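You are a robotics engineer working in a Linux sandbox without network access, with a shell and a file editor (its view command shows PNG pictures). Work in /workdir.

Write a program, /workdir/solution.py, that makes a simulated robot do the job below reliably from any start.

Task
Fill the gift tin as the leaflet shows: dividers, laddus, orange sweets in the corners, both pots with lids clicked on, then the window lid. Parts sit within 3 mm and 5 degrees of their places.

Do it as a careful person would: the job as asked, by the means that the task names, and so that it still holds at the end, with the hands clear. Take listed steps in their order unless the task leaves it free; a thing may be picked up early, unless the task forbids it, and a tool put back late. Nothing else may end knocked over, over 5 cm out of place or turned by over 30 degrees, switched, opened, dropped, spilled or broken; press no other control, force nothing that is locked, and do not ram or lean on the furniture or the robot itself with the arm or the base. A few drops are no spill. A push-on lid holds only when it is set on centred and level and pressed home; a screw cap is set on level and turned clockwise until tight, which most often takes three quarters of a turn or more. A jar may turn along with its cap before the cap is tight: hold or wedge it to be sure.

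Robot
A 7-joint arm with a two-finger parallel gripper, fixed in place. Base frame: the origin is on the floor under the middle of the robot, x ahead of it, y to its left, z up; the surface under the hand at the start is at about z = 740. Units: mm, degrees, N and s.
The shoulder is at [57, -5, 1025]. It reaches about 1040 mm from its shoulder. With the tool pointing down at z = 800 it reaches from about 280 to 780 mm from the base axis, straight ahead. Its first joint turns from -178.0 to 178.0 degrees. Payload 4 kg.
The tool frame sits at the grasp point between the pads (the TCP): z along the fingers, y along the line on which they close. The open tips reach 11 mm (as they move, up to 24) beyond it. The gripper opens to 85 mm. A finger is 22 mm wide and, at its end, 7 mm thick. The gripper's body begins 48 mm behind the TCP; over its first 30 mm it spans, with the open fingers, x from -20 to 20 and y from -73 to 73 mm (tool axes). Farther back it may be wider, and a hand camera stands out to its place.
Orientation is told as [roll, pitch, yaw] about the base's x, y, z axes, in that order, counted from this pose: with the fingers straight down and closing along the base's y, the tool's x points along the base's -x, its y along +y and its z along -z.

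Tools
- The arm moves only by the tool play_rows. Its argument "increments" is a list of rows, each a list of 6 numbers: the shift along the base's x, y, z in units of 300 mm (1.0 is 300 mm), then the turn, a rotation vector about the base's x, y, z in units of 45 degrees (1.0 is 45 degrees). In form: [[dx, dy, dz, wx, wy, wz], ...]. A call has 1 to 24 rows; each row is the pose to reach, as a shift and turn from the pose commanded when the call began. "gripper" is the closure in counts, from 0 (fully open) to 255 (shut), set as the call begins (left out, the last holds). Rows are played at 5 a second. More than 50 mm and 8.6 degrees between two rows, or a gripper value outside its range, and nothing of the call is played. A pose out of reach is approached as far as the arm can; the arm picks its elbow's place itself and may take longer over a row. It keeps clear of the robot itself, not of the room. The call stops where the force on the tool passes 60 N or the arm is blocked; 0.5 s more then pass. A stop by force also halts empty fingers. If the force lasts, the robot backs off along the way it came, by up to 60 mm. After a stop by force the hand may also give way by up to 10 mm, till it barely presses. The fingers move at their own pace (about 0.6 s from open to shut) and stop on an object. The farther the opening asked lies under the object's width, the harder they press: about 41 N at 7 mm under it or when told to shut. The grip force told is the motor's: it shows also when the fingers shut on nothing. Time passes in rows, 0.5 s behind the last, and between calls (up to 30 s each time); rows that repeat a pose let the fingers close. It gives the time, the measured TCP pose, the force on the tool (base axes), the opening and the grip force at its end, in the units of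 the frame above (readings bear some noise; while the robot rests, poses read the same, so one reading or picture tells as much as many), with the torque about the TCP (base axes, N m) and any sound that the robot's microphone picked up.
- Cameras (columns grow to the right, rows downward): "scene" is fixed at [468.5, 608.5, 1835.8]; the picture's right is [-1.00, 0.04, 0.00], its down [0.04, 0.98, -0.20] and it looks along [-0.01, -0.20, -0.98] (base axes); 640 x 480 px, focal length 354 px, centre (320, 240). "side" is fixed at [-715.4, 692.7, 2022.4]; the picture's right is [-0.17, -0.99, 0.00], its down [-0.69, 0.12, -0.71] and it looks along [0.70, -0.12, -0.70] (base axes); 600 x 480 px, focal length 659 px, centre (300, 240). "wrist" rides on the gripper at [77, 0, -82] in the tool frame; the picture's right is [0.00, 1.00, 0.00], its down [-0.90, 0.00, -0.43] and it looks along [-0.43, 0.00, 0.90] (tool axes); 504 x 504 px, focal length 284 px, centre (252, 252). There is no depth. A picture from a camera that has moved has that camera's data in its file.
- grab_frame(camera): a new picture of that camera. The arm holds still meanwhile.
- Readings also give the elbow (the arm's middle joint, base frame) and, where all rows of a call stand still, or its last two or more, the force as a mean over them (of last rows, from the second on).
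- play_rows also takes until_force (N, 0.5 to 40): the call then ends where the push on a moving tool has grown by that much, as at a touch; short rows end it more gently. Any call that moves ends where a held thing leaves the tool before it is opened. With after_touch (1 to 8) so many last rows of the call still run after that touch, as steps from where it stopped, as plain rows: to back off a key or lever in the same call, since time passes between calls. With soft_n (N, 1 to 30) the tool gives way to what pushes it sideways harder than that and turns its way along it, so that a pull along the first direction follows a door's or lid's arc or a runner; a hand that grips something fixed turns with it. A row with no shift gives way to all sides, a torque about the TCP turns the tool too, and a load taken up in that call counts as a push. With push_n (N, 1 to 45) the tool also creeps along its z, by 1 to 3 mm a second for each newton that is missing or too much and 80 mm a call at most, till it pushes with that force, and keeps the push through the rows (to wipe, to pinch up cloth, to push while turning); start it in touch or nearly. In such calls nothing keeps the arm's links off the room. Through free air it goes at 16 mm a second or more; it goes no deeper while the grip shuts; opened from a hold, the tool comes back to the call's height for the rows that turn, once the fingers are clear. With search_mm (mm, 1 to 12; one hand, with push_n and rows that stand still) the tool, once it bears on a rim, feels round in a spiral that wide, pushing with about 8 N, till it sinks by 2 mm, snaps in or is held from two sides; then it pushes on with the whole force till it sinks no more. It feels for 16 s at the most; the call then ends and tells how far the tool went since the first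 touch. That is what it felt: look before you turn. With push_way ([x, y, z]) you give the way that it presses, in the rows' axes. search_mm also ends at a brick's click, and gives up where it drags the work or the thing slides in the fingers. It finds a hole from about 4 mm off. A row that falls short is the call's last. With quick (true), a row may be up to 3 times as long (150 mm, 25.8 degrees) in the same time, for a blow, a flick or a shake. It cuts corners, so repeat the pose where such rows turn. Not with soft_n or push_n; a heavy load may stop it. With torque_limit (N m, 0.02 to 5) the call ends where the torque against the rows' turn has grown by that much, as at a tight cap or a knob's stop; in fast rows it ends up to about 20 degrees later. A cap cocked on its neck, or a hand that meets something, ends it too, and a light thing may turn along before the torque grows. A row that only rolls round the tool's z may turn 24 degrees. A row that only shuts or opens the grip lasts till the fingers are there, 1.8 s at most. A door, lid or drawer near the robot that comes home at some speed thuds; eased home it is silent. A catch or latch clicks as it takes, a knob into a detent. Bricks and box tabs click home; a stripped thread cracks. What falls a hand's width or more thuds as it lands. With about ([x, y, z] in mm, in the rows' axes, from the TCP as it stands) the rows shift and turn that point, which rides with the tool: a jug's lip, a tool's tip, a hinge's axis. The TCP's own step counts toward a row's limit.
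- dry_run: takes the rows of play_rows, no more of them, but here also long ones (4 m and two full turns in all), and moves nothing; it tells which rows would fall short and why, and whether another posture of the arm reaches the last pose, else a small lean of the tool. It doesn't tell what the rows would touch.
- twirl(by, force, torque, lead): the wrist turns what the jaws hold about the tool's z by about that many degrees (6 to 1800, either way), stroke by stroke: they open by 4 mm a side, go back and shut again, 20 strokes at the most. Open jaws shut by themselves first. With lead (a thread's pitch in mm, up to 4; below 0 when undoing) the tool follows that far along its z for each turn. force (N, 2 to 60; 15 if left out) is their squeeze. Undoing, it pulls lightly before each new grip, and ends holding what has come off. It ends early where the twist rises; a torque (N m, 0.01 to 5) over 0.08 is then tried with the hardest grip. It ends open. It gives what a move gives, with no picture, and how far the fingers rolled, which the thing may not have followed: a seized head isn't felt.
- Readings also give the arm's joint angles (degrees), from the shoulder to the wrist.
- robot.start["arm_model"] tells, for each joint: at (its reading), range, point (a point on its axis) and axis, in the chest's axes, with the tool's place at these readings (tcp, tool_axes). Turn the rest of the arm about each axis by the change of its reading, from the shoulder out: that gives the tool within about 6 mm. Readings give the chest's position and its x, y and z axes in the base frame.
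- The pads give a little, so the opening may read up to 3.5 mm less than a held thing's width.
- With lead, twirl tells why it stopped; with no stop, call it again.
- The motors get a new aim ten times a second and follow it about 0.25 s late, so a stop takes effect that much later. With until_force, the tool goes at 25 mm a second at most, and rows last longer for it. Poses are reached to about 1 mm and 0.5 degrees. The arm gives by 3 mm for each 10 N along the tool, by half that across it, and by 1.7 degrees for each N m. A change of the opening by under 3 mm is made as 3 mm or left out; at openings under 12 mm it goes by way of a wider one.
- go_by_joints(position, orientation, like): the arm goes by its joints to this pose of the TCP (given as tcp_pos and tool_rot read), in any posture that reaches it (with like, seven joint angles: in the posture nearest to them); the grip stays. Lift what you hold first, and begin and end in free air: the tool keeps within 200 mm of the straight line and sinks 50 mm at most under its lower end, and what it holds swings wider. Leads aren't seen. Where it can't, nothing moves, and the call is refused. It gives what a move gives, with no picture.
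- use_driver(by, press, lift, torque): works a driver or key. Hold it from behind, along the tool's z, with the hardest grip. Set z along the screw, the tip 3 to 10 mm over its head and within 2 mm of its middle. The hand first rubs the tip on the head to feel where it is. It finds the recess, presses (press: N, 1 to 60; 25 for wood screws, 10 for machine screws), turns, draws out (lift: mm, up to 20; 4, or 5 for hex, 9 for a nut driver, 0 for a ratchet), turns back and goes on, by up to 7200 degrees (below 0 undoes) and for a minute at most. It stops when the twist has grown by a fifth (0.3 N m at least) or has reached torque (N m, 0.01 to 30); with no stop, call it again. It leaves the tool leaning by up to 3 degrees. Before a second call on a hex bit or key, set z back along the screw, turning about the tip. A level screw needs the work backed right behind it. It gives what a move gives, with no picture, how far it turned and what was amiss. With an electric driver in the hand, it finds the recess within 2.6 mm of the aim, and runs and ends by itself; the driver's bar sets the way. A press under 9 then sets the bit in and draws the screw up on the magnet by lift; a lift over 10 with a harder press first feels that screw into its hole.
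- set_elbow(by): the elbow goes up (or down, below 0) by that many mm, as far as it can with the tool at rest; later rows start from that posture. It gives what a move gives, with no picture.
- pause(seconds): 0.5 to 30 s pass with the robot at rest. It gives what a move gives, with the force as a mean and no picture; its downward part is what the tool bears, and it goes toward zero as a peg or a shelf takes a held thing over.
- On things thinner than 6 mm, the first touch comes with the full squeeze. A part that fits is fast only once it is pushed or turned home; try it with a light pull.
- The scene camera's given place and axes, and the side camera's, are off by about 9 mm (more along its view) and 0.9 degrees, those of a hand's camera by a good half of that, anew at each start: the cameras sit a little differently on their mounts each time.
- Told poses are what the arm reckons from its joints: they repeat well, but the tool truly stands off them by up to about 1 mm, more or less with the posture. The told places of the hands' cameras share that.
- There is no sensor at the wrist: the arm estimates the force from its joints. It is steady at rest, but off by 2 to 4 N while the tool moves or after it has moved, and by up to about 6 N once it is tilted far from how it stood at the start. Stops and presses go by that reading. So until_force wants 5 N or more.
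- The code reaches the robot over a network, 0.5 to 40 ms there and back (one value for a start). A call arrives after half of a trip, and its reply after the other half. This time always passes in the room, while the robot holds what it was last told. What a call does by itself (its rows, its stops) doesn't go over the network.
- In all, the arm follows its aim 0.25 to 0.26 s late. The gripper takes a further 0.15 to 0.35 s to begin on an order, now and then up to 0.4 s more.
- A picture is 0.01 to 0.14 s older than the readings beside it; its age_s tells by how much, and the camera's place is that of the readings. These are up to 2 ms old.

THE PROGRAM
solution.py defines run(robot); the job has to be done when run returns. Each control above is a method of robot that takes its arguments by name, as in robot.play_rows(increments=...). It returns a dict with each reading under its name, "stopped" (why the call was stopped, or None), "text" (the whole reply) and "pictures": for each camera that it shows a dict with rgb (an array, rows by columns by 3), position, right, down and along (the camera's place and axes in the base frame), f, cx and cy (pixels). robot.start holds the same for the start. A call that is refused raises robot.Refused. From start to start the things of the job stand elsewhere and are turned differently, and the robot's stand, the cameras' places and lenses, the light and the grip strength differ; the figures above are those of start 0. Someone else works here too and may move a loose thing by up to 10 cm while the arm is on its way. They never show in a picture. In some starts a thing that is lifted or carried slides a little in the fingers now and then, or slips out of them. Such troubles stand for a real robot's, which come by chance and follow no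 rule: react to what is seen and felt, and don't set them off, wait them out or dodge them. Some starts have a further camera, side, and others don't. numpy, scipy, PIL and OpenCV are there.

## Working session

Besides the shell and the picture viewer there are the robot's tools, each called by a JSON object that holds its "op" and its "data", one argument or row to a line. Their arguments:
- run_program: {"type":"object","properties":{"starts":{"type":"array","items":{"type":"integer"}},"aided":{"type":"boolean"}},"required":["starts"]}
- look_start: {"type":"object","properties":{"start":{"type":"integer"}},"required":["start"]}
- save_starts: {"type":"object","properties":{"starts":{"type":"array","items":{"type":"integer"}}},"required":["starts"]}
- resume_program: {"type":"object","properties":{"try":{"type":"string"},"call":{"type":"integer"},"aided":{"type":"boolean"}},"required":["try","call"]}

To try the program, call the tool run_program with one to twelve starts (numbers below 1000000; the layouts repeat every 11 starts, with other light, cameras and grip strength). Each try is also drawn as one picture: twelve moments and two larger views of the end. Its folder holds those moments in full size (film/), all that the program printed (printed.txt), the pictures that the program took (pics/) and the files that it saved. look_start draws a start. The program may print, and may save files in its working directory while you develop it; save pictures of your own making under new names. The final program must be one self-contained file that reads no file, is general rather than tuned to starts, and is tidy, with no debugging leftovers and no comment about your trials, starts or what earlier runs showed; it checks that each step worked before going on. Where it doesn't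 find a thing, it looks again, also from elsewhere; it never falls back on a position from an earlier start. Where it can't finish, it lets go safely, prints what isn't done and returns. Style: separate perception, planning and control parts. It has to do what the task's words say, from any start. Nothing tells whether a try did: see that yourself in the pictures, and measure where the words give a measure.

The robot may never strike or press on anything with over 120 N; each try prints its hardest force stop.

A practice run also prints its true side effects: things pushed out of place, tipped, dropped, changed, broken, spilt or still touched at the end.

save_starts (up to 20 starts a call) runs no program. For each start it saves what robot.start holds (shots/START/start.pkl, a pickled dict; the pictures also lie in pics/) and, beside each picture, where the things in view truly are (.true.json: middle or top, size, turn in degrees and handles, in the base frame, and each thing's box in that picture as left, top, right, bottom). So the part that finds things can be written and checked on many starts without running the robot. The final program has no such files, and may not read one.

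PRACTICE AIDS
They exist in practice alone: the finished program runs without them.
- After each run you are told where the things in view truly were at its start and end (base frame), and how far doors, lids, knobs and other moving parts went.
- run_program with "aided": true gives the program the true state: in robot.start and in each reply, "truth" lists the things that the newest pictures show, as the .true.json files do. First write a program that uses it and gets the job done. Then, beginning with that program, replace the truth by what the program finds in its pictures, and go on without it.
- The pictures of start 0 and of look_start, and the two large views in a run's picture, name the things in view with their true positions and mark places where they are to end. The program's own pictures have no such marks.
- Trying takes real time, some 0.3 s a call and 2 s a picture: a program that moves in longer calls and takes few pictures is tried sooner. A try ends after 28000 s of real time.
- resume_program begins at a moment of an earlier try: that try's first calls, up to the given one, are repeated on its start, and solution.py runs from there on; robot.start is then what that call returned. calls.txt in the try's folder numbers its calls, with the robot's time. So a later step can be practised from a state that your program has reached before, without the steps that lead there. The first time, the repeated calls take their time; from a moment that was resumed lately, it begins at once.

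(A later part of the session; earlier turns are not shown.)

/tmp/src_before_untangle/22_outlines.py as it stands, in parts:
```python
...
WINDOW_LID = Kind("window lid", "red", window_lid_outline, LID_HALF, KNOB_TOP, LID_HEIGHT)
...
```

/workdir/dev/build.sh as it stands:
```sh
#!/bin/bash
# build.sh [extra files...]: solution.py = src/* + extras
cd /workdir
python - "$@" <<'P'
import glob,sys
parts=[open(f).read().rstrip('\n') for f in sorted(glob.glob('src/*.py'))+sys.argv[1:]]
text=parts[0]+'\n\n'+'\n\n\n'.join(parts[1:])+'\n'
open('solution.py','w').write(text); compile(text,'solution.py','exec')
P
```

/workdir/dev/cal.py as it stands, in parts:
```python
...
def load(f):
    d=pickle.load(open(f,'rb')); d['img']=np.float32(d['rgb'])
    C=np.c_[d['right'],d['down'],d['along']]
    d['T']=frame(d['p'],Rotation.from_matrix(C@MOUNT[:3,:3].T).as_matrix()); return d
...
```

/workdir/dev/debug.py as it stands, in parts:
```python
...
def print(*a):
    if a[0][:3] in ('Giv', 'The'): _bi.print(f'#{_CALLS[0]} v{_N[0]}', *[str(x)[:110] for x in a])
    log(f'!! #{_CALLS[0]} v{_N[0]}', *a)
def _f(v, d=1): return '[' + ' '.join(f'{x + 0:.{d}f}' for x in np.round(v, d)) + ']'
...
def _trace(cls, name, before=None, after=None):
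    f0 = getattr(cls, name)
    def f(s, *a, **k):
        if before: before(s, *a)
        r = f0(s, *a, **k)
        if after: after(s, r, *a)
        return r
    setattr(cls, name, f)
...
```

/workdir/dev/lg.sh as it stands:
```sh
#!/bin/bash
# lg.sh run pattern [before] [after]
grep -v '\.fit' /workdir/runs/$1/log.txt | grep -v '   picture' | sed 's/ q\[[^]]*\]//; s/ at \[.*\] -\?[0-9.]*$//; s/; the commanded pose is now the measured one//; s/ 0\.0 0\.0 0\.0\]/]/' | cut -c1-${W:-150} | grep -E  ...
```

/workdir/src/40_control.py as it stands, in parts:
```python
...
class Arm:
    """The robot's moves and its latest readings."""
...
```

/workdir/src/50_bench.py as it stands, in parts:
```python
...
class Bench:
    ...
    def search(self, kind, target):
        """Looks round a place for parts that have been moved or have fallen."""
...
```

```bash
cd /workdir; for d in runs/0[23][0-9]_start*; do echo -n "$d: "; grep -h -A3 'take window' $d/log.txt 2>/dev/null | grep -v picture | sed 's/ q\[[^]]*\]//' | awk '/take window/{printf "%s | ", $0} /gap .*\/0 /{printf "%s\n", $0}' | sed 's/ at \[[^]]*\]//; s/in hand.*| / /; s/take window lid//; s/ spin [0-9]*//' | cut -c1-190; echo; done | grep -v '^$' | tail -n 50
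```

```text
runs/020_start35: 
runs/021_start33: 
runs/022_start33: 
runs/023_start33: 
runs/023_start34: 
runs/023_start35: 
runs/023_start36: 
runs/024_start36: 
runs/025_start34: 
runs/025_start35: 
runs/025_start37: 
runs/025_start38:    cost 32.4 tilt 0 lean 57 roll -0 twist 39 rise 0.0 gap 50 stretch 712     #874 n=3 z=801.5 e[0.3 -0.1 -0.1 0.0 0.2 0.0] F[-1 -3 -2] gap 26.0/0 g41 
   cost 24.3 tilt 0 lean 57 roll -0 twist 38 rise 0.0 gap 50 stretch 712     #897 n=3 z=801.3 e[0.1 0.2 -0.3 0.0 0.1 0.1] F[0 -2 0] gap 26.0/0 g41 
   cost 25.5 tilt 0 lean 60 roll -0 twist 38 rise 0.0 gap 50 stretch 710     #920 n=3 z=801.0 e[0.1 -0.5 0.3 0.1 0.0 0.0] F[2 -3 -1] gap 26.0/0 g41 
   cost 24.4 tilt 0 lean 60 roll -0 twist 38 rise 0.0 gap 50.0 stretch 711     #939 n=3 z=800.8 e[0.4 -0.4 -0.2 0.1 0.1 -0.1] F[1 -3 -1] gap 26.0/0 g40 
   cost 10.5 tilt 0 lean 24 roll 0 twist -0 rise 0.0 gap 50 stretch 693     #964 n=3 z=805.7 e[0.1 -0.4 0.1 0.0 -0.1 -0.1] F[1 0 0] gap 26.0/0 g41 
runs/026_start35: 
runs/027_start35: 
runs/028_start44: 
runs/028_start45:    cost 18.0 tilt 0 lean 42 roll -0 twist 17 rise 0.0 gap 50 stretch 701     #449 n=3 z=803.9 e[-0.1 0.3 -0.2 0.0 0.1 -0.1] F[-1 1 2] gap 25.8/0 g29 
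runs/028_start46:    cost 20.6 tilt 0 lean 48 roll -0 twist 42 rise 0.0 gap 50 stretch 707     #451 n=3 z=803.1 e[-0.1 0.2 -0.4 0.0 0.0 0.2] F[-1 2 -3] gap 26.0/0 g38 
runs/028_start47:    cost 14.2 tilt 0 lean 33 roll -0 twist 6 rise 0.0 gap 50 stretch 706     #632 n=3 z=805.7 e[0.0 -0.4 0.3 0.0 -0.2 0.0] F[-1 -2 1] gap 26.0/0 g30 
runs/028_start48:    cost 34.8 tilt 0 lean 60 roll 0 twist 32 rise 5.1 gap 50 stretch 709     #428 n=3 z=808.6 e[1.0 0.0 3.5 0.4 -0.1 -0.2] F[-2 -1 0] gap 22.1/0 g35 
runs/028_start49:    cost 32.4 tilt 0 lean 57 roll -0 twist 39 rise 0.0 gap 50 stretch 711     #559 n=3 z=801.7 e[0.2 -0.2 0.1 0.1 0.0 -0.1] F[1 0 -1] gap 25.9/0 g32 
   cost 0.9 tilt 12 lean -1 roll 12 twist -80 rise 0.0 gap 50.0 stretch 564     #599 n=3 z=832.0 e[0.6 -0.2 0.6 -0.1 -0.2 0.1] F[0 -1 2] gap 25.9/0 g34 
   cost 0.9 tilt 0 lean -0 roll -0 twist 0 rise 0.0 gap 50 stretch 645     #693 n=3 z=803.0 e[0.5 -0.2 0.2 0.1 0.0 0.1] F[1 1 0] gap 25.9/0 g33 
runs/029_start47: 
runs/030_start44:    cost 30.8 tilt 0 lean 51 roll -0 twist 3 rise 5.1 gap 50 stretch 703     #516 n=3 z=814.0 e[0.6 1.6 4.7 0.4 -0.3 -0.1] F[-3 0 3] gap 22.1/0 g39 
runs/030_start50:    cost 15.5 tilt 0 lean 36 roll 0 twist 14 rise 0.0 gap 50 stretch 698     #457 n=3 z=805.3 e[0.3 -0.3 0.3 -0.2 -0.2 -0.1] F[0 0 4] gap 26.0/0 g43 
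runs/030_start51:    cost 29.6 tilt 0 lean 48 roll 0 twist 19 rise 5.1 gap 50 stretch 704     #468 n=3 z=812.2 e[0.9 -0.5 4.1 0.1 -0.4 -0.1] F[-1 0 2] gap 22.1/0 g37 
runs/030_start52:    cost 13.0 tilt 0 lean 30 roll -0 twist 7 rise 0.0 gap 50 stretch 704     #461 n=3 z=805.1 e[-0.3 0.0 0.3 0.1 0.1 0.0] F[1 1 -1] gap 26.1/0 g37 
runs/030_start53:    cost 17.7 tilt 0 lean 42 roll -0 twist 4 rise 0.0 gap 50 stretch 698     #557 n=3 z=803.7 e[0.1 -0.2 -0.2 0.2 -0.1 -0.1] F[1 -2 0] gap 25.9/0 g36 
runs/030_start54:    cost 16.6 tilt 0 lean 39 roll -0 twist 8 rise 0.0 gap 50 stretch 704     #498 n=3 z=805.2 e[0.3 0.2 0.1 0.1 -0.1 0.1] F[-1 2 0] gap 26.0/0 g35 
   cost 15.3 tilt 0 lean 36 roll 0 twist 0 rise 0.0 gap 50 stretch 694     #522 n=3 z=806.1 e[0.3 -0.6 0.7 -0.2 -0.3 0.1] F[0 1 2] gap 26.0/0 g35 
runs/031_start55:    cost 30.8 tilt 0 lean 51 roll -0 twist 3 rise 5.1 gap 50 stretch 703     #681 n=3 z=812.5 e[0.7 0.4 4.1 0.2 -0.1 0.0] F[2 2 6] gap 21.9/0 g43 
   cost 30.8 tilt 0 lean 51 roll -0 twist 4 rise 5.1 gap 50 stretch 704     #705 n=3 z=812.8 e[1.0 0.6 4.2 0.3 -0.1 -0.1] F[2 0 4] gap 21.9/0 g44 
runs/031_start56:    cost 18.0 tilt 0 lean 42 roll -0 twist 17 rise 0.0 gap 50 stretch 702     #616 n=3 z=803.9 e[-0.1 -0.2 -0.1 0.0 0.0 0.0] F[0 -1 0] gap 26.0/0 g30 
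   cost 20.0 tilt 9 lean 17 roll -6 twist -23 rise 5.1 gap 50.0 stretch 684     #637 n=3 z=836.0 e[1.5 0.0 4.7 -0.1 -0.4 0.1] F[0 -1 6] gap 22.0/0 g30 
   cost 18.7 tilt 12 lean 9 roll -3 twist -14 rise 5.1 gap 50.0 stretch 690     #659 n=3 z=836.7 e[0.4 -0.6 4.1 0.2 0.0 -0.1] F[0 -2 6] gap 22.0/0 g30 
   cost 2.0 tilt 0 lean -0 roll -0 twist -90 rise 0.0 gap 50 stretch 617     #850 n=3 z=803.9 e[-0.5 0.4 0.9 -0.1 -0.2 -0.1] F[-1 0 3] gap 26.0/0 g30 
runs/031_start57:    cost 20.6 tilt 0 lean 48 roll -0 twist 42 rise 0.0 gap 50 stretch 709     #822 n=3 z=803.6 e[-0.3 -0.3 -0.2 -0.1 0.1 0.1] F[-2 0 0] gap 26.0/0 g36 
   cost 20.6 tilt 0 lean 48 roll -0 twist 42 rise 0.0 gap 50 stretch 708     #846 n=3 z=803.3 e[-0.2 0.2 -0.3 0.0 0.0 0.0] F[-2 0 1] gap 26.0/0 g35 
   cost 21.8 tilt 0 lean 51 roll -0 twist 41 rise 0.0 gap 50 stretch 705     #873 n=3 z=804.4 e[0.1 0.1 1.3 -0.3 0.0 0.0] F[-3 0 3] gap 26.0/0 g36 
   cost 19.7 tilt 0 lean 48 roll -0 twist 41 rise 0.0 gap 50.0 stretch 710     #918 n=3 z=806.1 e[-0.5 0.0 0.4 -0.2 0.0 -0.1] F[-1 0 1] gap 26.0/0 g36 
runs/031_start58:    cost 14.2 tilt 0 lean 33 roll 0 twist 6 rise 0.0 gap 50 stretch 705     #722 n=3 z=805.3 e[0.0 0.2 -0.2 0.0 0.1 0.0] F[0 1 0] gap 26.1/0 g36 
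   cost 16.2 tilt 17 lean -2 roll 0 twist -9 rise 5.1 gap 50.0 stretch 691     #743 n=3 z=835.5 e[1.2 -1.5 3.4 -0.1 -0.3 0.0] F[1 -1 4] gap 22.0/0 g36 
   cost 19.8 tilt 17 lean 7 roll -0 twist -8 rise 5.1 gap 50.0 stretch 646     #763 n=3 z=836.5 e[1.7 -0.1 3.7 0.0 -0.3 0.1] F[2 0 4] gap 22.0/0 g36 
   cost 1.9 tilt 0 lean -0 roll -0 twist 90 rise 0.0 gap 50 stretch 556     #800 n=3 z=803.3 e[0.2 0.2 -0.2 0.0 0.0 0.0] F[0 0 2] gap 26.1/0 g36 
runs/031_start59:    cost 34.8 tilt 0 lean 60 roll 0 twist 32 rise 5.1 gap 50 stretch 711     #777 n=3 z=810.1 e[1.1 -0.1 4.0 0.5 -0.2 0.1] F[-1 -1 1] gap 21.9/0 g38 
runs/031_start60: 
```

```bash
cd /workdir; cat dev/judge.py; python dev/judge.py 031; python dev/judge.py 030; python dev/judge.py 028; grep -n "def window_lid_outline\|def lid_outline" -A22 src/22_outlines.py | head -60
```

```text
# judge.py run...: worst miss of the parts from their places at the last look (aided runs)
exec(open('/workdir/dev/lib.py').read())
import re
for run in sys.argv[1:]:
  for d in sorted(glob.glob(f'/workdir/runs/{run}*')):
    log=open(d+'/log.txt').read(); n=int(re.findall(r'picture (\d+) wrist',log)[-1]); T=pickle.load(open(f'{d}/v{n:03d}.pkl','rb'))['truth']
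    if not T: continue
    div=[t for t in T if 'divider' in t['name']]; c=np.mean([t['centre'][:2] for t in div],0); yaw=[t['yaw'] for t in div if 'long' in t['name']][0]
    e=[]
    for t in T:
        if 'divider' in t['name'] or 'centre' not in t: continue
        p=turn('z',-yaw)[:2,:2]@(np.array(t['centre'][:2])-c); g=np.array([(np.floor(p[0]/51)+.5)*51,np.round(p[1]/51)*51]); e.append(np.linalg.norm(p-g))
    print(d[14:],'worst',np.round(sorted(e)[-3:],1),'mishaps',log.count('!!')-1,'unwinds',log.count('unwound'),log.strip().split('!!')[-1].split('\n')[0][:60])
031_start55 worst [2.4 3.5 4.3] mishaps 10 unwinds 0  #728 v130 The tin is filled and closed.
031_start56 worst [1.1 1.1 1.8] mishaps 15 unwinds 0  #873 v168 The tin is filled and closed.
031_start57 worst [1.2 1.4 1.4] mishaps 13 unwinds 1  #940 v173 The tin is filled and closed.
031_start58 worst [1.3 1.9 2.6] mishaps 9 unwinds 1  #822 v150 The tin is filled and closed.
031_start59 worst [0.9 1.4 1.5] mishaps 11 unwinds 1  #826 v130 The tin is filled and closed.
031_start60 worst [26.  28.5 28.5] mishaps 24 unwinds 1  #1153 v297 Giving up: a laddu keeps going wrong. Not done: 
030_start44 worst [1.3 1.6 2.2] mishaps 2 unwinds 0  #539 v87 The tin is filled and closed.
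030_start50 worst [1.4 1.6 1.6] mishaps 0 unwinds 0  #480 v73 The tin is filled and closed.
030_start51 worst [1.2 1.2 1.2] mishaps 0 unwinds 1  #491 v74 The tin is filled and closed.
030_start52 worst [1.1 1.1 1.1] mishaps 0 unwinds 0  #484 v75 The tin is filled and closed.
030_start53 worst [1.1 1.2 1.4] mishaps 2 unwinds 2  #579 v93 The tin is filled and closed.
030_start54 worst [0.8 1.5 1.5] mishaps 3 unwinds 0  #545 v91 The tin is filled and closed.
028_start44 worst [26.1 26.8 32.4] mishaps 18 unwinds 0  #335 v56 Giving up: a long divider keeps going wrong. Not d
028_start45 worst [1.5 1.6 2.5] mishaps 0 unwinds 0  #468 v72 The tin is filled and closed.
028_start46 worst [6.2 6.3 6.3] mishaps 0 unwinds 1  #472 v72 The tin is filled and closed.
028_start47 worst [0.9 1.7 1.9] mishaps 2 unwinds 1  #650 v107 The tin is filled and closed.
028_start48 worst [1.5 1.6 1.6] mishaps 0 unwinds 0  #470 v70 The tin is filled and closed.
028_start49 worst [1.  1.1 2.1] mishaps 5 unwinds 1  #712 v122 The tin is filled and closed.
103:def window_lid_outline(eye):
104-    ribbon = [line((s * RIBBON_HALF, t * 22, LID_HEIGHT + 1), (s * RIBBON_HALF, t * 58, LID_HEIGHT + 1),
105-                   s * X_AXIS, YELLOWER, 6) for s in (1, -1) for t in (1, -1)]
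106-    return np.vstack([block(LID_HALF, LID_HEIGHT, REDDER, eye),
107-                      rectangle(WINDOW_HALF, LID_HEIGHT, REDDER, inward=True)] + ribbon)
108-
109-
110-def divider_outline(half, contrast, eye):
111-    """The top face of a divider."""
112-    side, top = DIVIDER_THICKNESS / 2, DIVIDER_HEIGHT
113-    edges = []
114-    for s in (1, -1):
115-        edges += [line((2 - half, s * side, top), (half - 2, s * side, top), s * Y_AXIS, contrast, 40),
116-                  line((s * half, -0.5, top), (s * half, 0.5, top), s * X_AXIS, contrast, 4)]
117-    return np.vstack(edges)
118-
119-
120-def pot_outline(eye):
121-    """The rim of an open pot, and the powder where the rim doesn't hide its edge."""
122-    inner = ring(16.45, 32, CREAMIER)
123-    inner[facing(inner, eye) < 0, 2] = 29.5
124-    return np.vstack([inner, ring(18.25, 32, BRIGHTER)])
125-
```

```bash
cd /workdir; python - <<'E'
import pickle, numpy as np
from PIL import Image
ims=[]
for n in (125,127,128,129):
    d=pickle.load(open(f'runs/031_start55/v{n:03d}.pkl','rb')); ims.append(d['rgb'])
Image.fromarray(np.vstack([np.hstack(ims[:2]),np.hstack(ims[2:])])).save('/tmp/m1.png')
for n in (126,128,129,130):
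    d=pickle.load(open(f'runs/031_start55/v{n:03d}.pkl','rb'))
    print(n,[(t['name'][:9],t.get('centre'),t.get('yaw')) for t in d['truth'] if any(k in t['name'] for k in ('tin','lid','laddu','kesari'))])
E
```

```text
126 [('rava ladd', [501.0, 395.0, 768.0], -44.0), ('rava ladd', [573.0, 467.0, 768.0], -45.0), ('rava ladd', [465.0, 502.0, 768.0], -44.0), ('rava ladd', [573.0, 395.0, 768.0], -43.0), ('rava ladd', [464.0, 430.0, 768.0], -44.0), ('rava ladd', [537.0, 503.0, 768.0], -46.0), ('kesari sw', [538.0, 359.0, 768.0], -43.0), ('kesari sw', [610.0, 432.0, 768.0], -44.0), ('kesari sw', [429.0, 467.0, 768.0], -44.0), ('kesari sw', [501.0, 538.0, 768.0], -45.0)]
128 [('rava ladd', [501.0, 395.0, 768.0], -44.0), ('rava ladd', [573.0, 467.0, 768.0], -45.0), ('rava ladd', [465.0, 502.0, 768.0], -44.0), ('rava ladd', [573.0, 395.0, 768.0], -43.0), ('rava ladd', [464.0, 430.0, 768.0], -44.0), ('rava ladd', [537.0, 503.0, 768.0], -46.0), ('kesari sw', [538.0, 359.0, 768.0], -43.0), ('kesari sw', [610.0, 432.0, 768.0], -44.0), ('kesari sw', [429.0, 467.0, 768.0], -44.0), ('kesari sw', [501.0, 538.0, 768.0], -45.0)]
129 [('rava ladd', [501.0, 394.0, 768.0], -44.0), ('rava ladd', [572.0, 466.0, 768.0], -45.0), ('rava ladd', [464.0, 502.0, 768.0], -44.0), ('rava ladd', [572.0, 394.0, 768.0], -43.0), ('rava ladd', [463.0, 429.0, 768.0], -44.0), ('rava ladd', [537.0, 502.0, 768.0], -46.0), ('kesari sw', [537.0, 357.0, 768.0], -43.0), ('kesari sw', [608.0, 430.0, 768.0], -44.0), ('kesari sw', [428.0, 466.0, 768.0], -44.0), ('kesari sw', [499.0, 536.0, 768.0], -45.0)]
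130 [('rava ladd', [501.0, 394.0, 768.0], -44.0), ('rava ladd', [572.0, 466.0, 768.0], -45.0), ('rava ladd', [464.0, 502.0, 768.0], -44.0), ('rava ladd', [572.0, 394.0, 768.0], -43.0), ('rava ladd', [463.0, 429.0, 768.0], -44.0), ('rava ladd', [537.0, 502.0, 768.0], -46.0), ('kesari sw', [537.0, 357.0, 768.0], -43.0), ('kesari sw', [608.0, 430.0, 768.0], -44.0), ('kesari sw', [428.0, 466.0, 768.0], -44.0), ('kesari sw', [499.0, 536.0, 768.0], -45.0)]
```

View /tmp/m1.png

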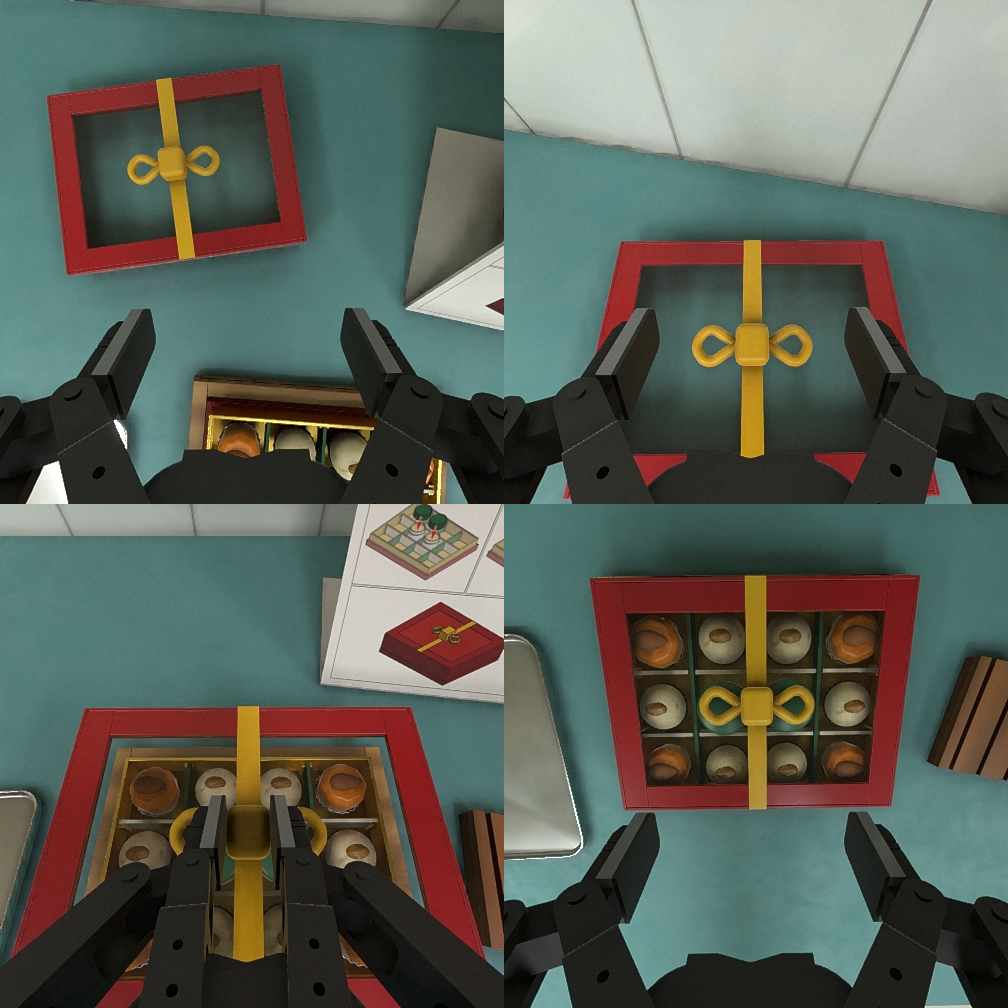

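```bash
cd /workdir; W=170 dev/lg.sh 028_start46 'take window' 0 40; cat > dev/lidshift.py <<'E'
# lidshift.py run...: how sweets, dividers and the lid moved while the window lid was set on
exec(open('/workdir/dev/lib.py').read())
import re
for run in sys.argv[1:]:
  for d in sorted(glob.glob(f'/workdir/runs/{run}*')):
    log=open(d+'/log.txt').read()
    if 'take window' not in log: continue
    tail=log[log.rindex('take window'):]
    ns=[int(n) for n in re.findall(r'picture (\d+) wrist',tail)]
    if len(ns)<2: continue
    try: A,B=[pickle.load(open(f'{d}/v{n:03d}.pkl','rb'))['truth'] for n in (ns[0],ns[-1])]
    except FileNotFoundError: continue
    if not A or not B: continue
    out={}
    for t in A:
        if 'centre' not in t: continue
        c=[u for u in B if u['name']==t['name'] and np.linalg.norm(np.subtract(u['centre'],t['centre']))<15]
        if c: out.setdefault(t['name'].split()[-1],[]).append(np.subtract(c[0]['centre'],t['centre'])[:2])
    print(d[14:],re.search(r'lean \S+',tail).group(),re.search(r'rise \S+',tail).group(),{k:np.round(np.mean(v,0),1).tolist() for k,v in out.items() if k in('laddu','sweet','divider','pot')}, re.findall(r'fit window lid v\d+ x(\[[^]]*\])',tail)[-1], re.findall(r'seat \w+ (\[[^]]*\])',tail)[-1:])
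E
python dev/lidshift.py 01 02 03
```

```text
  take window lid cost 20.6 at [924.8 -88.6 758.2] tilt 0 lean 48 roll -0 twist 42 rise 0.0 gap 50 spin 180 stretch 707 in hand [-27.9 0.0 36.8]
   #449 n=1 z=849.2 e[-0.3 0.4 0.6 0.0 0.0 -0.3] F[1 1 -4] gap 50.4/50 g0 
   #450 n=16 until=7 z=803.4 e[0.0 0.5 -0.2 0.1 0.0 0.3] F[-2 1 -2] gap 50.4/50 g0 
   #451 n=3 z=803.1 e[-0.1 0.2 -0.4 0.0 0.0 0.2] F[-1 2 -3] gap 26.0/0 g38 
   #452 n=5 z=864.5 e[-0.6 -0.2 -0.7 -0.1 0.2 0.1] F[0 0 -4] gap 26.0/0 g37 
   #453 n=24 z=860.8 e[0.0 -0.3 0.5 0.1 -0.1 -0.2] F[3 1 -2] gap 26.0/0 g38 
   TRUTH held nut powder pot [635.0, -175.0, 766.0] d[-0.3 25.9 -58.8] yaw -89.0 tilt 0
   fit window lid v71 x[0.3 -0.3 0.0 0.3 0.0 0.2] 89/97 c0.73
   #456 n=1 z=858.5 e[-0.1 0.3 0.2 0.0 0.3 0.0] F[2 1 -2] gap 26.0/0 g38 
   #457 n=5 until=6 z=846.4 e[0.0 -0.7 0.1 0.0 0.3 0.0] F[1 1 -1] gap 26.0/0 g38 
   #458 n=17 z=843.5 e[0.2 0.2 0.1 -0.2 -0.1 0.0] F[3 1 -1] gap 26.0/0 g38 
   #459 n=17 z=840.8 e[0.6 0.7 0.3 -0.2 -0.1 0.0] F[3 0 -3] gap 26.0/0 g37 
   #460 n=17 z=837.9 e[0.7 0.2 0.1 -0.1 -0.1 0.0] F[4 -1 -3] gap 26.0/0 g38 
   #461 n=17 z=834.4 e[0.1 1.0 -0.5 -0.1 -0.1 0.1] F[2 0 -2] gap 26.0/0 g38 
   #462 n=17 z=831.5 e[0.1 0.8 0.1 0.0 -0.1 0.1] F[1 -1 -3] gap 26.0/0 g38 
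   #463 n=17 z=829.3 e[-0.1 -0.4 0.8 0.0 -0.1 0.1] F[2 0 -3] gap 26.0/0 g38 
   #464 n=17 z=827.0 e[0.7 0.1 0.7 0.2 -0.1 0.1] F[1 1 -2] gap 26.0/0 g38 
   #465 n=6 until=6.0 z=821.5 e[0.2 0.5 4.2 0.0 -0.2 0.1] F[3 0 -1] gap 26.0/0 g38 stopped in row 6: touch
  seat True [0.2 0.5 0.2 0.0 -0.2 0.1]
   #466 n=3 z=821.5 e[0.1 0.4 0.0 0.0 -0.1 0.0] F[2 0 -1] gap 42.0/42 g0 
  unwind [37 86 87 79 -45 59 -61]
   #467 n=8 z=1039.1 e[-0.2 0.3 -0.8 0.1 -0.3 0.1] F[0 0 0] gap 42.0/42 g0 
  unwound [-24 4 -6 103 0 72 0] [373 -104 1040] None
   #470 n=8 z=918.7 e[0.2 -0.1 -0.5 0.1 0.7 -0.2] F[-1 2 -1] gap 85.2/85 g0 
   TRUTH placed short divider [635.0, -199.0, 760.0] d[-0.2 1.7 -25.1] yaw 0.0 tilt 0
   fit window lid v72 x[2.2 -0.6 0.0 0.0 0.0 0.2] 177/184 c0.88
  sits True window lid 0 [0.6 2.2 0.0 0.0 0.0 0.2]
!! #472 v72 The tin is filled and closed.
   #473 n=9 z=1039.9 e[-0.5 0.4 0.0 0.0 -0.2 0.2] F[2 0 -2] gap 85.2/85 g0 
025_start38 lean 24 rise 0.0 {'divider': [0.0, 0.4], 'laddu': [-0.2, 0.3], 'sweet': [0.0, 0.2], 'pot': [-1.0, 0.0]} [0.2 -0.4 -0.2 -0.1 0.0 0.3] ['[0.4 0.2 0.2 0.1 0.2 0.3]']
028_start45 lean 42 rise 0.0 {'divider': [-0.2, 0.0], 'laddu': [0.0, 0.0], 'sweet': [-0.2, 0.0], 'pot': [0.0, 0.0]} [-0.2 -0.1 -0.2 -0.1 0.1 -0.3] ['[0.1 0.1 -0.2 0.1 0.0 -0.2]']
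028_start46 lean 48 rise 0.0 {'divider': [-0.6, 1.6], 'laddu': [-1.2, 1.3], 'sweet': [2.0, 1.2], 'pot': [-5.0, 1.0]} [2.2 -0.6 0.0 0.0 0.0 0.2] ['[0.2 0.5 0.2 0.0 -0.2 0.1]']
028_start47 lean 33 rise 0.0 {'divider': [-0.2, 0.0], 'laddu': [0.0, 0.0], 'sweet': [-0.2, -0.5], 'pot': [-1.0, 0.0]} [-0.4 -0.2 -0.4 -0.1 0.0 -0.1] ['[0.1 -0.7 -0.2 0.0 0.0 -0.1]']
028_start48 lean 60 rise 5.1 {'divider': [-1.0, -0.6], 'laddu': [-1.0, -0.5], 'sweet': [-1.5, -0.5], 'pot': [0.0, -1.0]} [0.9 -0.3 -0.1 0.0 -0.1 -0.1] ['[-0.1 0.6 0.4 0.0 -0.3 -0.1]']
028_start49 lean -0 rise 0.0 {'divider': [0.0, 0.2], 'laddu': [0.0, 0.7], 'sweet': [0.0, 0.5], 'pot': [0.0, 0.0]} [0.3 -1.0 -0.2 -0.1 -0.1 -0.2] ['[0.4 0.3 0.4 0.2 -0.1 -0.1]']
030_start44 lean 51 rise 5.1 {'divider': [-0.2, -0.2], 'laddu': [0.0, -0.2], 'sweet': [0.0, 0.0], 'pot': [0.0, 0.0]} [-0.2 0.0 -0.4 -0.2 0.0 -0.2] ['[0.3 0.3 0.1 0.0 -0.3 -0.2]']
030_start50 lean 36 rise 0.0 {'divider': [0.0, 0.2], 'laddu': [0.0, 0.2], 'sweet': [0.0, 0.5], 'pot': [0.0, 0.0]} [0.0 -0.7 0.0 -0.1 0.0 0.2] ['[-0.3 -0.1 0.1 0.0 -0.4 0.3]']
030_start51 lean 48 rise 5.1 {'divider': [-0.2, 0.0], 'laddu': [-0.3, 0.0], 'sweet': [0.0, 0.0], 'pot': [0.0, 0.0]} [0.5 -0.1 -0.1 -0.1 -0.1 -0.2] ['[-0.1 0.2 0.3 -0.1 0.0 -0.2]']
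030_start52 lean 30 rise 0.0 {'divider': [-0.2, 0.0], 'laddu': [0.0, 0.2], 'sweet': [0.0, 0.0], 'pot': [0.0, 0.0]} [0.2 -0.4 0.1 0.1 0.0 0.2] ['[0.4 -0.2 0.1 0.2 -0.2 0.2]']
030_start53 lean 42 rise 0.0 {'divider': [0.0, 0.0], 'laddu': [0.0, 0.0], 'sweet': [0.0, 0.0], 'pot': [0.0, 0.0]} [-0.2 -0.9 0.3 0.0 0.1 0.0] ['[-0.2 0.3 0.5 0.2 -0.2 0.1]']
030_start54 lean 36 rise 0.0 {'divider': [0.0, 0.0], 'laddu': [0.0, 0.0], 'sweet': [0.0, 0.0], 'pot': [0.0, 0.0]} [-0.8 -0.7 -0.1 0.0 0.0 -0.1] ['[0.2 -0.6 0.5 0.0 -0.3 0.0]']
031_start55 lean 51 rise 5.1 {'divider': [1.0, 0.8], 'laddu': [-0.7, -0.8], 'sweet': [-1.5, -1.8], 'pot': [-1.0, -1.0]} [-0.6 -1.7 -0.1 -0.1 0.1 0.0] ['[0.1 -0.1 0.2 0.1 -0.1 0.0]']
031_start56 lean -0 rise 0.0 {'divider': [0.0, -0.2], 'laddu': [0.0, 0.0], 'sweet': [0.0, 0.0], 'pot': [0.0, 0.0]} [0.1 0.0 -0.1 0.0 -0.1 -0.2] ['[0.2 0.0 0.5 -0.1 0.0 -0.2]']
031_start57 lean 36 rise 0.0 {'divider': [0.0, 0.0], 'laddu': [0.0, 0.0], 'sweet': [0.0, 0.0], 'pot': [0.0, 0.0]} [0.2 -0.7 -0.2 -0.1 0.1 -0.3] ['[0.4 0.4 0.4 -0.2 -0.1 -0.2]']
031_start58 lean -0 rise 0.0 {'divider': [-0.4, 0.0], 'laddu': [-0.3, 0.3], 'sweet': [-0.2, 0.2], 'pot': [-1.0, 1.0]} [0.1 -0.7 -0.3 -0.1 0.0 0.1] ['[0.4 -0.3 0.5 0.0 -0.1 0.1]']
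031_start59 lean 60 rise 5.1 {'divider': [-0.2, -0.8], 'laddu': [-0.2, -0.2], 'sweet': [0.0, 0.0], 'pot': [0.0, 0.0]} [-0.1 0.2 0.0 -0.1 0.1 0.0] ['[-0.2 0.1 0.7 0.2 -0.3 0.1]']
```

```bash
cd /workdir; cat dev/resume.py dev/go.py; ls runs/031_start55/state_* | tail -3; sed -n 1,62p src/22_outlines.py; sed -n '/^class Sighting/,/^def fit_edges/p' src/21_view.py
```

```text
# practice overlay: go on from a saved bench state (RESUME = path of a state file)
def _restore(robot, path):
    st = _pk.load(open(path, 'rb')); kinds = {k.name: k for k in (TIN, RACK, LEAFLET, *PLACES)}
    first = _pk.load(open('/workdir/shots/0/start.pkl', 'rb'))
    robot.start = {**first, **robot.start, 'pictures': {'scene': 0}, 'stopped': None}; _LAST[0] = robot.start
    b = Bench(robot); b.table, b.tray_yaw, b.eyes.mount_error = st['table'], st['tray_yaw'], st['mount']
    b.fixtures = {kinds[k]: v for k, v in st['fixtures'].items()}; b.arm.aim, b.arm.asked_gap = st['aim'], st['gap']
    b.parts = [Part(kinds[p[0]], *p[1:]) for p in st['parts']]; b.missed_at = st.get('missed', [])
    return b
# practice overlay: go on from the state named in dev/go.txt ("run/state_N.pk steps")
def run(robot):
    robot=_Rob(robot); path,steps=open('/workdir/dev/go.txt').read().split()
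    b=_restore(robot,'/workdir/runs/'+path); p=Packer(b); left=[int(steps)]; f0=Packer.fill_place
    def f(s,k):
        left[0]-=1
        if left[0]<0: raise DeadEnd('end of test')
        f0(s,k)
    Packer.fill_place=f
    try: p.pack(); print('The tin is filled')
    except DeadEnd as e: print(f'Giving up {e}')
    finally: _pk.dump(_OVER, open('over.pk', 'wb'))
runs/031_start55/state_672.pk
runs/031_start55/state_684.pk
runs/031_start55/state_77.pk
# ----------------------------------------------------------------------------------------------
# Perception: outlines. An outline gives, for an eye in the thing's own frame, rows of
# point (3), tangent (3), outward direction (3) and the colour contrast across the edge (3).
# ----------------------------------------------------------------------------------------------

DARKER, BRIGHTER = (-0.3, -0.6, -0.6), (0.6, 0.6, 0.3)
WARMER, REDDER, YELLOWER = (0.9, -0.3, -0.5), (0.8, -0.8, 0.0), (0.2, 0.7, -0.9)
CREAMIER, GREENER, PALER = (0.8, 0.3, -1.0), (-1.0, 1.3, -0.5), (0.1, 0.2, 0.7)


def edge_rows(points, tangents, outward, contrast):
    return np.hstack(np.broadcast_arrays(points, tangents, outward, contrast)).astype(float)


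def line(start, end, outward, contrast, count):
    points = np.linspace(start, end, count)
    return edge_rows(points, unit(points[-1] - points[0]), outward, contrast)


def circle(radius, height, count=48):
    angles = np.arange(count) * 2 * np.pi / count
    return np.c_[radius * np.cos(angles), radius * np.sin(angles), np.broadcast_to(height, count)]


def ring(radius, height, contrast):
    outward = circle(1, 0)
    return edge_rows(circle(radius, height), np.cross(UP, outward), outward, contrast)


def lathe(profile):
    """Points on a round body with this list of (radius, height)."""
    return np.vstack([circle(radius, height) for radius, height in profile])


def silhouette(points, contrast, eye):
    """The edges of a convex body as the eye sees it."""
    sight = unit(points.mean(0) - eye)
    first = unit(np.cross(sight, Y_AXIS if abs(sight[1]) < 0.9 else X_AXIS))
    outward = circle(1, 0)[:, :2] @ np.array([first, np.cross(sight, first)])
    rays = (points - eye) / ((points - eye) @ sight)[:, None]
    farthest = points[np.argmax(outward @ rays.T, axis=1)]
    return edge_rows(farthest, np.cross(sight, outward), outward, contrast)


def rectangle(half, height, contrast, count=20, inward=False):
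    """The four sides of a level rectangle."""
    sides = []
    for axis, sign in itertools.product((0, 1), (1, -1)):
        normal, along = np.eye(3)[axis] * sign, np.eye(3)[1 - axis] * (half[1 - axis] - 6)
        middle = normal * half[axis] + UP * height
        sides.append(line(middle - along, middle + along, -normal if inward else normal, contrast, count))
    return np.vstack(sides)


def facing(edges, eye):
    """How far the eye lies on the outward side of each edge."""
    return ((eye - edges[:, :3]) * edges[:, 6:9]).sum(1)


def block(half, height, contrast, eye):
    """The silhouette of a box that stands on the table."""
    edges = rectangle(half, height, contrast)
class Sighting:
    """A model seen in one view: parameters give its pose in the camera, the eye its edges."""

    view: View
    outline: object
    in_camera: object
    clear: object = None
    inside: str = None

    def edges(self, x):
        """The pose, the edges that the picture can show, their pixels and their normals."""
        pose = self.in_camera(x)
        edges = self.outline(inverse(pose)[:3, 3])
        at, normals = self.view.lay(pose, edges)
        seen = self.view.shows(at, self.clear) & (apply(pose, edges[:, :3])[:, 2] > 20)
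        return pose, edges[seen], at[seen], normals[seen]


@dataclass
class Fit:
    """Fitted parameters, and how many of the model's visible edge points bear them out."""

    x: np.ndarray
    hits: int
    visible: int

    @property
    def share(self):
        return self.hits / max(self.visible, 1)


def fit_edges(sightings, x, spread, reaches=(6, 3, 2), least_step=7.0):
```

```bash
cd /workdir; cat > dev/watch.py <<'E'
# practice overlay: logs the true places in the tin after every move once the window lid is over it
_WATCH = [False]
_trace(Packer, 'measure_held', lambda s, v: _WATCH.__setitem__(0, s.part.kind is WINDOW_LID))
_playw = Arm._play
def _play3(self, poses, **o):
    _playw(self, poses, **o)
    if _WATCH[0]:
        T = self.robot.grab_frame(camera='wrist')['truth']
        log('   WATCH', *[f"{k}{_f(np.mean([t['centre'] for t in T if k in t['name']], 0))}" for k in ('long', 'short', 'laddu', 'kesari', 'pot') if any(k in t['name'] for t in T)])
Arm._play = _play3
E
echo "031_start55/state_684.pk 1" > dev/go.txt; dev/build.sh dev/debug.py dev/resume.py dev/watch.py dev/go.py
```

```text
(no output)
```

{"op": "resume_program", "data": {
  "try": "031_start55",
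  "call": 684,
  "aided": true
}}

```text
start 55: the program ran to its end; ended at 1262 s after 56 calls; force stops 0; side effects: none; picture: runs/032_start55/film.png
truly, at the start (base frame, mm): long divider middle [643.0, 304.0, 762.0], turned 33.0 degrees; long divider middle [658.0, 282.0, 762.0], turned 33.0 degrees; short divider middle [673.0, 259.0, 762.0], turned 33.0 degrees; short divider middle [687.0, 236.0, 762.0], turned 33.0 degrees; short divider middle [702.0, 214.0, 762.0], turned 33.0 degrees; rava laddu middle [134.0, 655.0, 762.0], turned -42.0 degrees; rava laddu middle [184.0, 609.0, 762.0], turned -42.0 degrees; rava laddu middle [233.0, 564.0, 762.0], turned -42.0 degrees; rava laddu middle [283.0, 519.0, 762.0], turned -42.0 degrees; rava laddu middle [180.0, 705.0, 762.0], turned -42.0 degrees; rava laddu middle [230.0, 660.0, 762.0], turned -42.0 degrees; kesari sweet middle [279.0, 614.0, 762.0], turned -42.0 degrees; kesari sweet middle [328.0, 569.0, 762.0], turned -42.0 degrees; kesari sweet middle [226.0, 755.0, 762.0], turned -42.0 degrees; kesari sweet middle [276.0, 710.0, 762.0], turned -42.0 degrees; nut powder pot middle [325.0, 664.0, 760.0], turned -42.0 degrees
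truly, at the end (base frame, mm): long divider middle [537.0, 467.0, 760.0], turned 135.0 degrees; long divider middle [501.0, 430.0, 760.0], turned 135.0 degrees; short divider middle [555.0, 412.0, 760.0], turned 45.0 degrees; short divider middle [483.0, 485.0, 760.0], turned 45.0 degrees; short divider middle [519.0, 448.0, 760.0], turned 45.0 degrees; rava laddu middle [501.0, 395.0, 768.0], turned -44.0 degrees; rava laddu middle [573.0, 467.0, 768.0], turned -45.0 degrees; rava laddu middle [465.0, 503.0, 768.0], turned -44.0 degrees; rava laddu middle [573.0, 395.0, 768.0], turned -43.0 degrees; rava laddu middle [464.0, 430.0, 768.0], turned -44.0 degrees; rava laddu middle [537.0, 503.0, 768.0], turned -46.0 degrees; kesari sweet middle [538.0, 359.0, 768.0], turned -43.0 degrees; kesari sweet middle [610.0, 432.0, 768.0], turned -44.0 degrees; kesari sweet middle [429.0, 468.0, 768.0], turned -44.0 degrees; kesari sweet middle [501.0, 538.0, 768.0], turned -45.0 degrees; nut powder pot middle [538.0, 432.0, 766.0], turned -45.0 degrees
#56 v9 The tin is filled
```

```bash
cd /workdir; W=200 dev/lg.sh 032_start55 'take window' 0 45 | tail -n 36
```

```text
   WATCH long[519.0 448.0 760.0] short[519.0 448.3 760.0] laddu[518.8 448.7 768.0] kesari[519.5 449.0 768.0] pot[538.0 432.0 766.0]
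   #29 n=5 until=6 z=855.0 e[-0.1 0.2 -0.6 -0.2 0.1 0.0] F[3 0 0] gap 21.9/0 g43 
   WATCH long[519.0 448.0 760.0] short[519.0 448.3 760.0] laddu[518.8 448.7 768.0] kesari[519.5 449.0 768.0] pot[538.0 432.0 766.0]
   #31 n=17 z=852.2 e[-0.1 0.0 0.2 0.3 0.1 0.0] F[3 2 1] gap 21.9/0 g43 
   WATCH long[519.0 448.0 760.0] short[519.0 448.3 760.0] laddu[518.8 448.7 768.0] kesari[519.5 449.0 768.0] pot[538.0 432.0 766.0]
   #33 n=17 z=848.8 e[0.4 -0.6 -0.4 0.2 0.2 0.1] F[2 2 -1] gap 21.9/0 g44 
   WATCH long[519.0 448.0 760.0] short[519.0 448.3 760.0] laddu[518.8 448.7 768.0] kesari[519.5 449.0 768.0] pot[538.0 432.0 766.0]
   #35 n=17 z=845.4 e[-0.1 0.0 -0.4 0.3 -0.2 0.1] F[4 2 0] gap 21.9/0 g43 
   WATCH long[519.0 448.0 760.0] short[519.0 448.3 760.0] laddu[518.8 448.7 768.0] kesari[519.5 449.0 768.0] pot[538.0 432.0 766.0]
   #37 n=17 z=842.2 e[0.6 -0.4 -0.2 0.3 -0.1 0.1] F[0 3 0] gap 21.9/0 g43 
   WATCH long[519.0 448.0 760.0] short[519.0 448.3 760.0] laddu[518.8 448.7 768.0] kesari[519.5 449.0 768.0] pot[538.0 432.0 766.0]
   #39 n=17 z=839.0 e[0.1 -0.3 -0.2 0.2 -0.1 0.1] F[2 0 0] gap 21.9/0 g44 
   WATCH long[519.0 448.5 760.0] short[519.0 448.3 760.0] laddu[518.8 448.8 768.0] kesari[519.5 449.2 768.0] pot[538.0 432.0 766.0]
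   #41 n=17 z=836.1 e[-0.3 -0.5 0.1 0.0 0.1 0.1] F[1 1 -1] gap 21.9/0 g44 
   WATCH long[519.0 448.5 760.0] short[519.0 448.3 760.0] laddu[518.8 448.8 768.0] kesari[519.5 449.2 768.0] pot[538.0 432.0 766.0]
   #43 n=7 until=6.0 z=830.6 e[0.5 0.2 4.0 0.1 -0.2 0.1] F[4 1 1] gap 21.9/0 g44 stopped in row 7: touch
   WATCH long[519.0 448.5 760.0] short[519.0 448.3 760.0] laddu[518.8 448.8 768.0] kesari[519.5 449.2 768.0] pot[538.0 432.0 766.0]
  seat True [0.5 0.2 0.0 0.1 -0.2 0.1]
   #45 n=3 z=830.6 e[0.3 0.2 0.0 0.1 -0.1 0.1] F[5 1 0] gap 42.1/42 g0 
   WATCH long[519.0 448.5 760.0] short[519.0 448.3 760.0] laddu[518.8 448.8 768.0] kesari[519.5 449.2 768.0] pot[538.0 432.0 766.0]
   #47 n=2 z=847.5 e[-0.6 -0.1 0.0 0.0 -0.1 0.1] F[1 2 2] gap 42.1/42 g0 
   WATCH long[519.0 448.5 760.0] short[519.0 448.3 760.0] laddu[518.8 448.8 768.0] kesari[519.5 449.2 768.0] pot[538.0 432.0 766.0]
   #49 n=7 z=903.8 e[-0.2 -0.2 0.4 0.2 0.1 -0.3] F[1 0 2] gap 85.3/85 g0 
   WATCH long[519.0 448.5 760.0] short[519.0 448.3 760.0] laddu[518.8 448.8 768.0] kesari[519.5 449.2 768.0] pot[538.0 432.0 766.0]
   TRUTH placed short divider [519.0, 448.0, 760.0] d[-0.4 -0.6 -25.7] yaw 45.0 tilt 0
   fit window lid v8 x[-0.5 -0.6 -0.2 -0.2 0.0 0.1] 175/181 c0.90
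  sits True window lid 0 [0.8 0.1 -0.2 0.1 -0.1 0.1]
   #53 n=1 z=890.3 e[0.0 0.0 0.6 -0.1 -0.1 -0.1] F[2 0 1] gap 85.3/85 g0 
   WATCH long[519.0 448.5 760.0] short[519.0 448.3 760.0] laddu[518.8 448.8 768.0] kesari[519.5 449.2 768.0] pot[538.0 432.0 766.0]
   fit laddu v9 x[0.5 1.6 0.0] 19/30 c0.66
   fit laddu v9 x[0.4 1.2 0.0] 24/30 c0.66
   fit laddu v9 x[0.2 -1.4 0.0] 10/34 c0.67
   fit laddu v9 x[0.2 -0.9 0.0] 26/34 c0.66
   fit laddu v9 x[0.1 -0.1 0.0] 22/29 c0.64
   fit laddu v9 x[0.0 -0.5 0.0] 21/30 c0.62
   fit laddu v9 x[-0.2 -1.3 0.0] 11/32 c0.59
```

```bash
cd /workdir; cat dev/lib.py; sed -n '/^def bench_of/,/^def show/p' dev/s3.py; sed -n '/^def fit_edges/,$p' src/21_view.py
```

```text
import pickle,glob,sys,os; sys.path.insert(0,"/workdir/dev")
for _f in sorted(glob.glob('/workdir/src/*.py')):
    exec(compile(open(_f).read(),_f,'exec'))
np.set_printoptions(precision=2,suppress=True,linewidth=200)
def draw(view,pts,cols=((255,0,0),(0,0,255),(255,0,255),(0,255,255),(255,255,0),(0,255,0)),s=2,crop=None,gamma=0.8,rad=16):
    im=cv2.resize(np.uint8(255*np.clip(view.rgb/255,0,1)**gamma),None,fx=s,fy=s,interpolation=cv2.INTER_CUBIC)
    for i,P in enumerate(pts):
        for p in P:
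            if np.abs(p).max()<2000: cv2.circle(im,tuple(np.round(((p+.5)*s-.5)*16).astype(int)),rad,cols[i%len(cols)],-1,cv2.LINE_AA,4)
    if crop is not None:
        (x,y),w,h=crop; x=int(np.clip(x-w/2,0,view.size[0]-w)*s); y=int(np.clip(y-h/2,0,view.size[1]-h)*s); im=im[y:y+int(h*s),x:x+int(w*s)]
    return im
def sheet(ims,cols,out='/tmp/m1.png'):
    h=max(i.shape[0] for i in ims); w=max(i.shape[1] for i in ims)
    W=np.zeros((h*(-(-len(ims)//cols)),w*cols,3),np.uint8)
    for k,i in enumerate(ims): W[h*(k//cols):h*(k//cols)+i.shape[0],w*(k%cols):w*(k%cols)+i.shape[1]]=i
    cv2.imwrite(out,W[:,:,::-1])
def rawview(f,X):
    d=pickle.load(open(f,'rb')); C=np.c_[d['right'],d['down'],d['along']]
    T=frame(d['p'],Rotation.from_matrix(C@CAMERA_MOUNT[:3,:3].T).as_matrix())
    g=colour_gains(d['rgb']); v=View(d,T@CAMERA_MOUNT@nudge(X),np.ones(3) if g is None else g,T,d['gap']); v.truth=d.get('truth'); return v
_J=pickle.load(open('/workdir/dev/joint.pk','rb')); JX={s:z[:6] for s,z in zip(_J[0],_J[4])}; JT={s:z[6:10] for s,z in zip(_J[0],_J[4])}
def jv(s,n): return rawview(f'/workdir/runs/005_start{s}/{n}.pkl',JX[s])
def tri(obs):
    A=np.zeros((3,3));b=np.zeros(3)
    for v,uv in obs:
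        d=unit(v.camera[:3,:3]@np.r_[(np.array(uv)-v.centre)/v.focal,1]); M=np.eye(3)-np.outer(d,d); A+=M; b+=M@v.camera[:3,3]
    p=np.linalg.solve(A,b); return p,[float(np.linalg.norm(v.project(p)-uv).round(1)) for v,uv in obs]
JX[4]=np.array([4.09,3.57,-0.54,0.36,0.1,-0.37])
def v4(n): return rawview(f'/workdir/runs/004_start4/{n}.pkl',JX[4])
def startview(s,cam='scene'):
    o=pickle.load(open(f'/workdir/shots/{s}/start.pkl','rb')); p=o['pictures'].get(cam)
    if p is None: return None
    return View(p,frame(p['position'],np.c_[p['right'],p['down'],p['along']]),colour_gains(p['rgb']))
def rv(run,n):
    d=pickle.load(open(f'{run}/v{n:03d}.pkl','rb')); v=View(d,d['camera'],np.ones(3),d['tool'],d['gap']); v.n=n; v.truth=d.get('truth'); return v
def bench_of(path):
    st=pickle.load(open('/workdir/runs/'+path,'rb')); b=Bench.__new__(Bench)
    b.reach=Reach(pickle.load(open('/workdir/shots/0/start.pkl','rb'))); b.table=st['table']; b.fixtures={KN[k]:v for k,v in st['fixtures'].items()}
    b.parts=[Part(KN[p[0]],*p[1:]) for p in st['parts']]; b.arm=b.eyes=None; b.missed_at=[]; return b
def show(b,g):
def fit_edges(sightings, x, spread, reaches=(6, 3, 2), least_step=7.0):
    """Moves the models onto the pictures' edges; spread is how far each parameter may stray."""
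    x = origin = np.array(x, float)
    hits = visible = 0
    for reach in reaches:
        matches, visible = [], 0
        for sighting in sightings:
            _, edges, at, normals = sighting.edges(x)
            if len(edges):
                found, step = sighting.view.trace(at, normals, edges[:, 9:], reach, sighting.inside)
                good = step > least_step
                matches.append((sighting, edges[good, :3], found[good], normals[good]))
                visible += len(edges)

        def misses(x):
            gaps = [((s.view.pixels(apply(s.in_camera(x), points)) - found) * normals).sum(1)
                    for s, points, found, normals in matches]
            return np.concatenate(gaps + [np.zeros(0)])

        def cost(x):
            scale = 0.2 * reach
            gaps = misses(x)
            tamed = np.sign(gaps) * scale * np.sqrt(np.log1p((gaps / scale) ** 2))
            return np.r_[tamed, 0.5 * (x - origin) / spread]

        x = least_squares(cost, x, max_nfev=20, ftol=1e-5).x
        hits = int((np.abs(misses(x)) < 1.0).sum())
    return Fit(x, hits, visible)


def search_edges(sighting, x, spans, width=2.0, full_step=30.0):
    """The point of a parameter grid around x at which the model's edges meet most contrast."""
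    pose, edges, _, normals = sighting.edges(x)
    if not len(edges):
        return np.array(x, float)
    view = sighting.view
    grid = np.array(x, float) + np.array(list(itertools.product(*spans)), float)
    poses = np.array([sighting.in_camera(point) for point in grid])
    at = view.pixels(np.einsum("gij,nj->gni", poses[:, :3, :3], edges[:, :3]) + poses[:, None, :3, 3])
    smooth = cv2.GaussianBlur(view.rgb, (0, 0), width / 2)
    drop = view.sample(smooth, at - normals * width) - view.sample(smooth, at + normals * width)
    step = np.clip(np.einsum("gnc,nc->gn", drop, edges[:, 9:]), -full_step / 2, full_step)
    return grid[np.argmax((step * view.shows(at, sighting.clear, width + 1)).sum(1))]


def span(reach, step):
    return np.arange(-reach, reach + step / 2, step)
```

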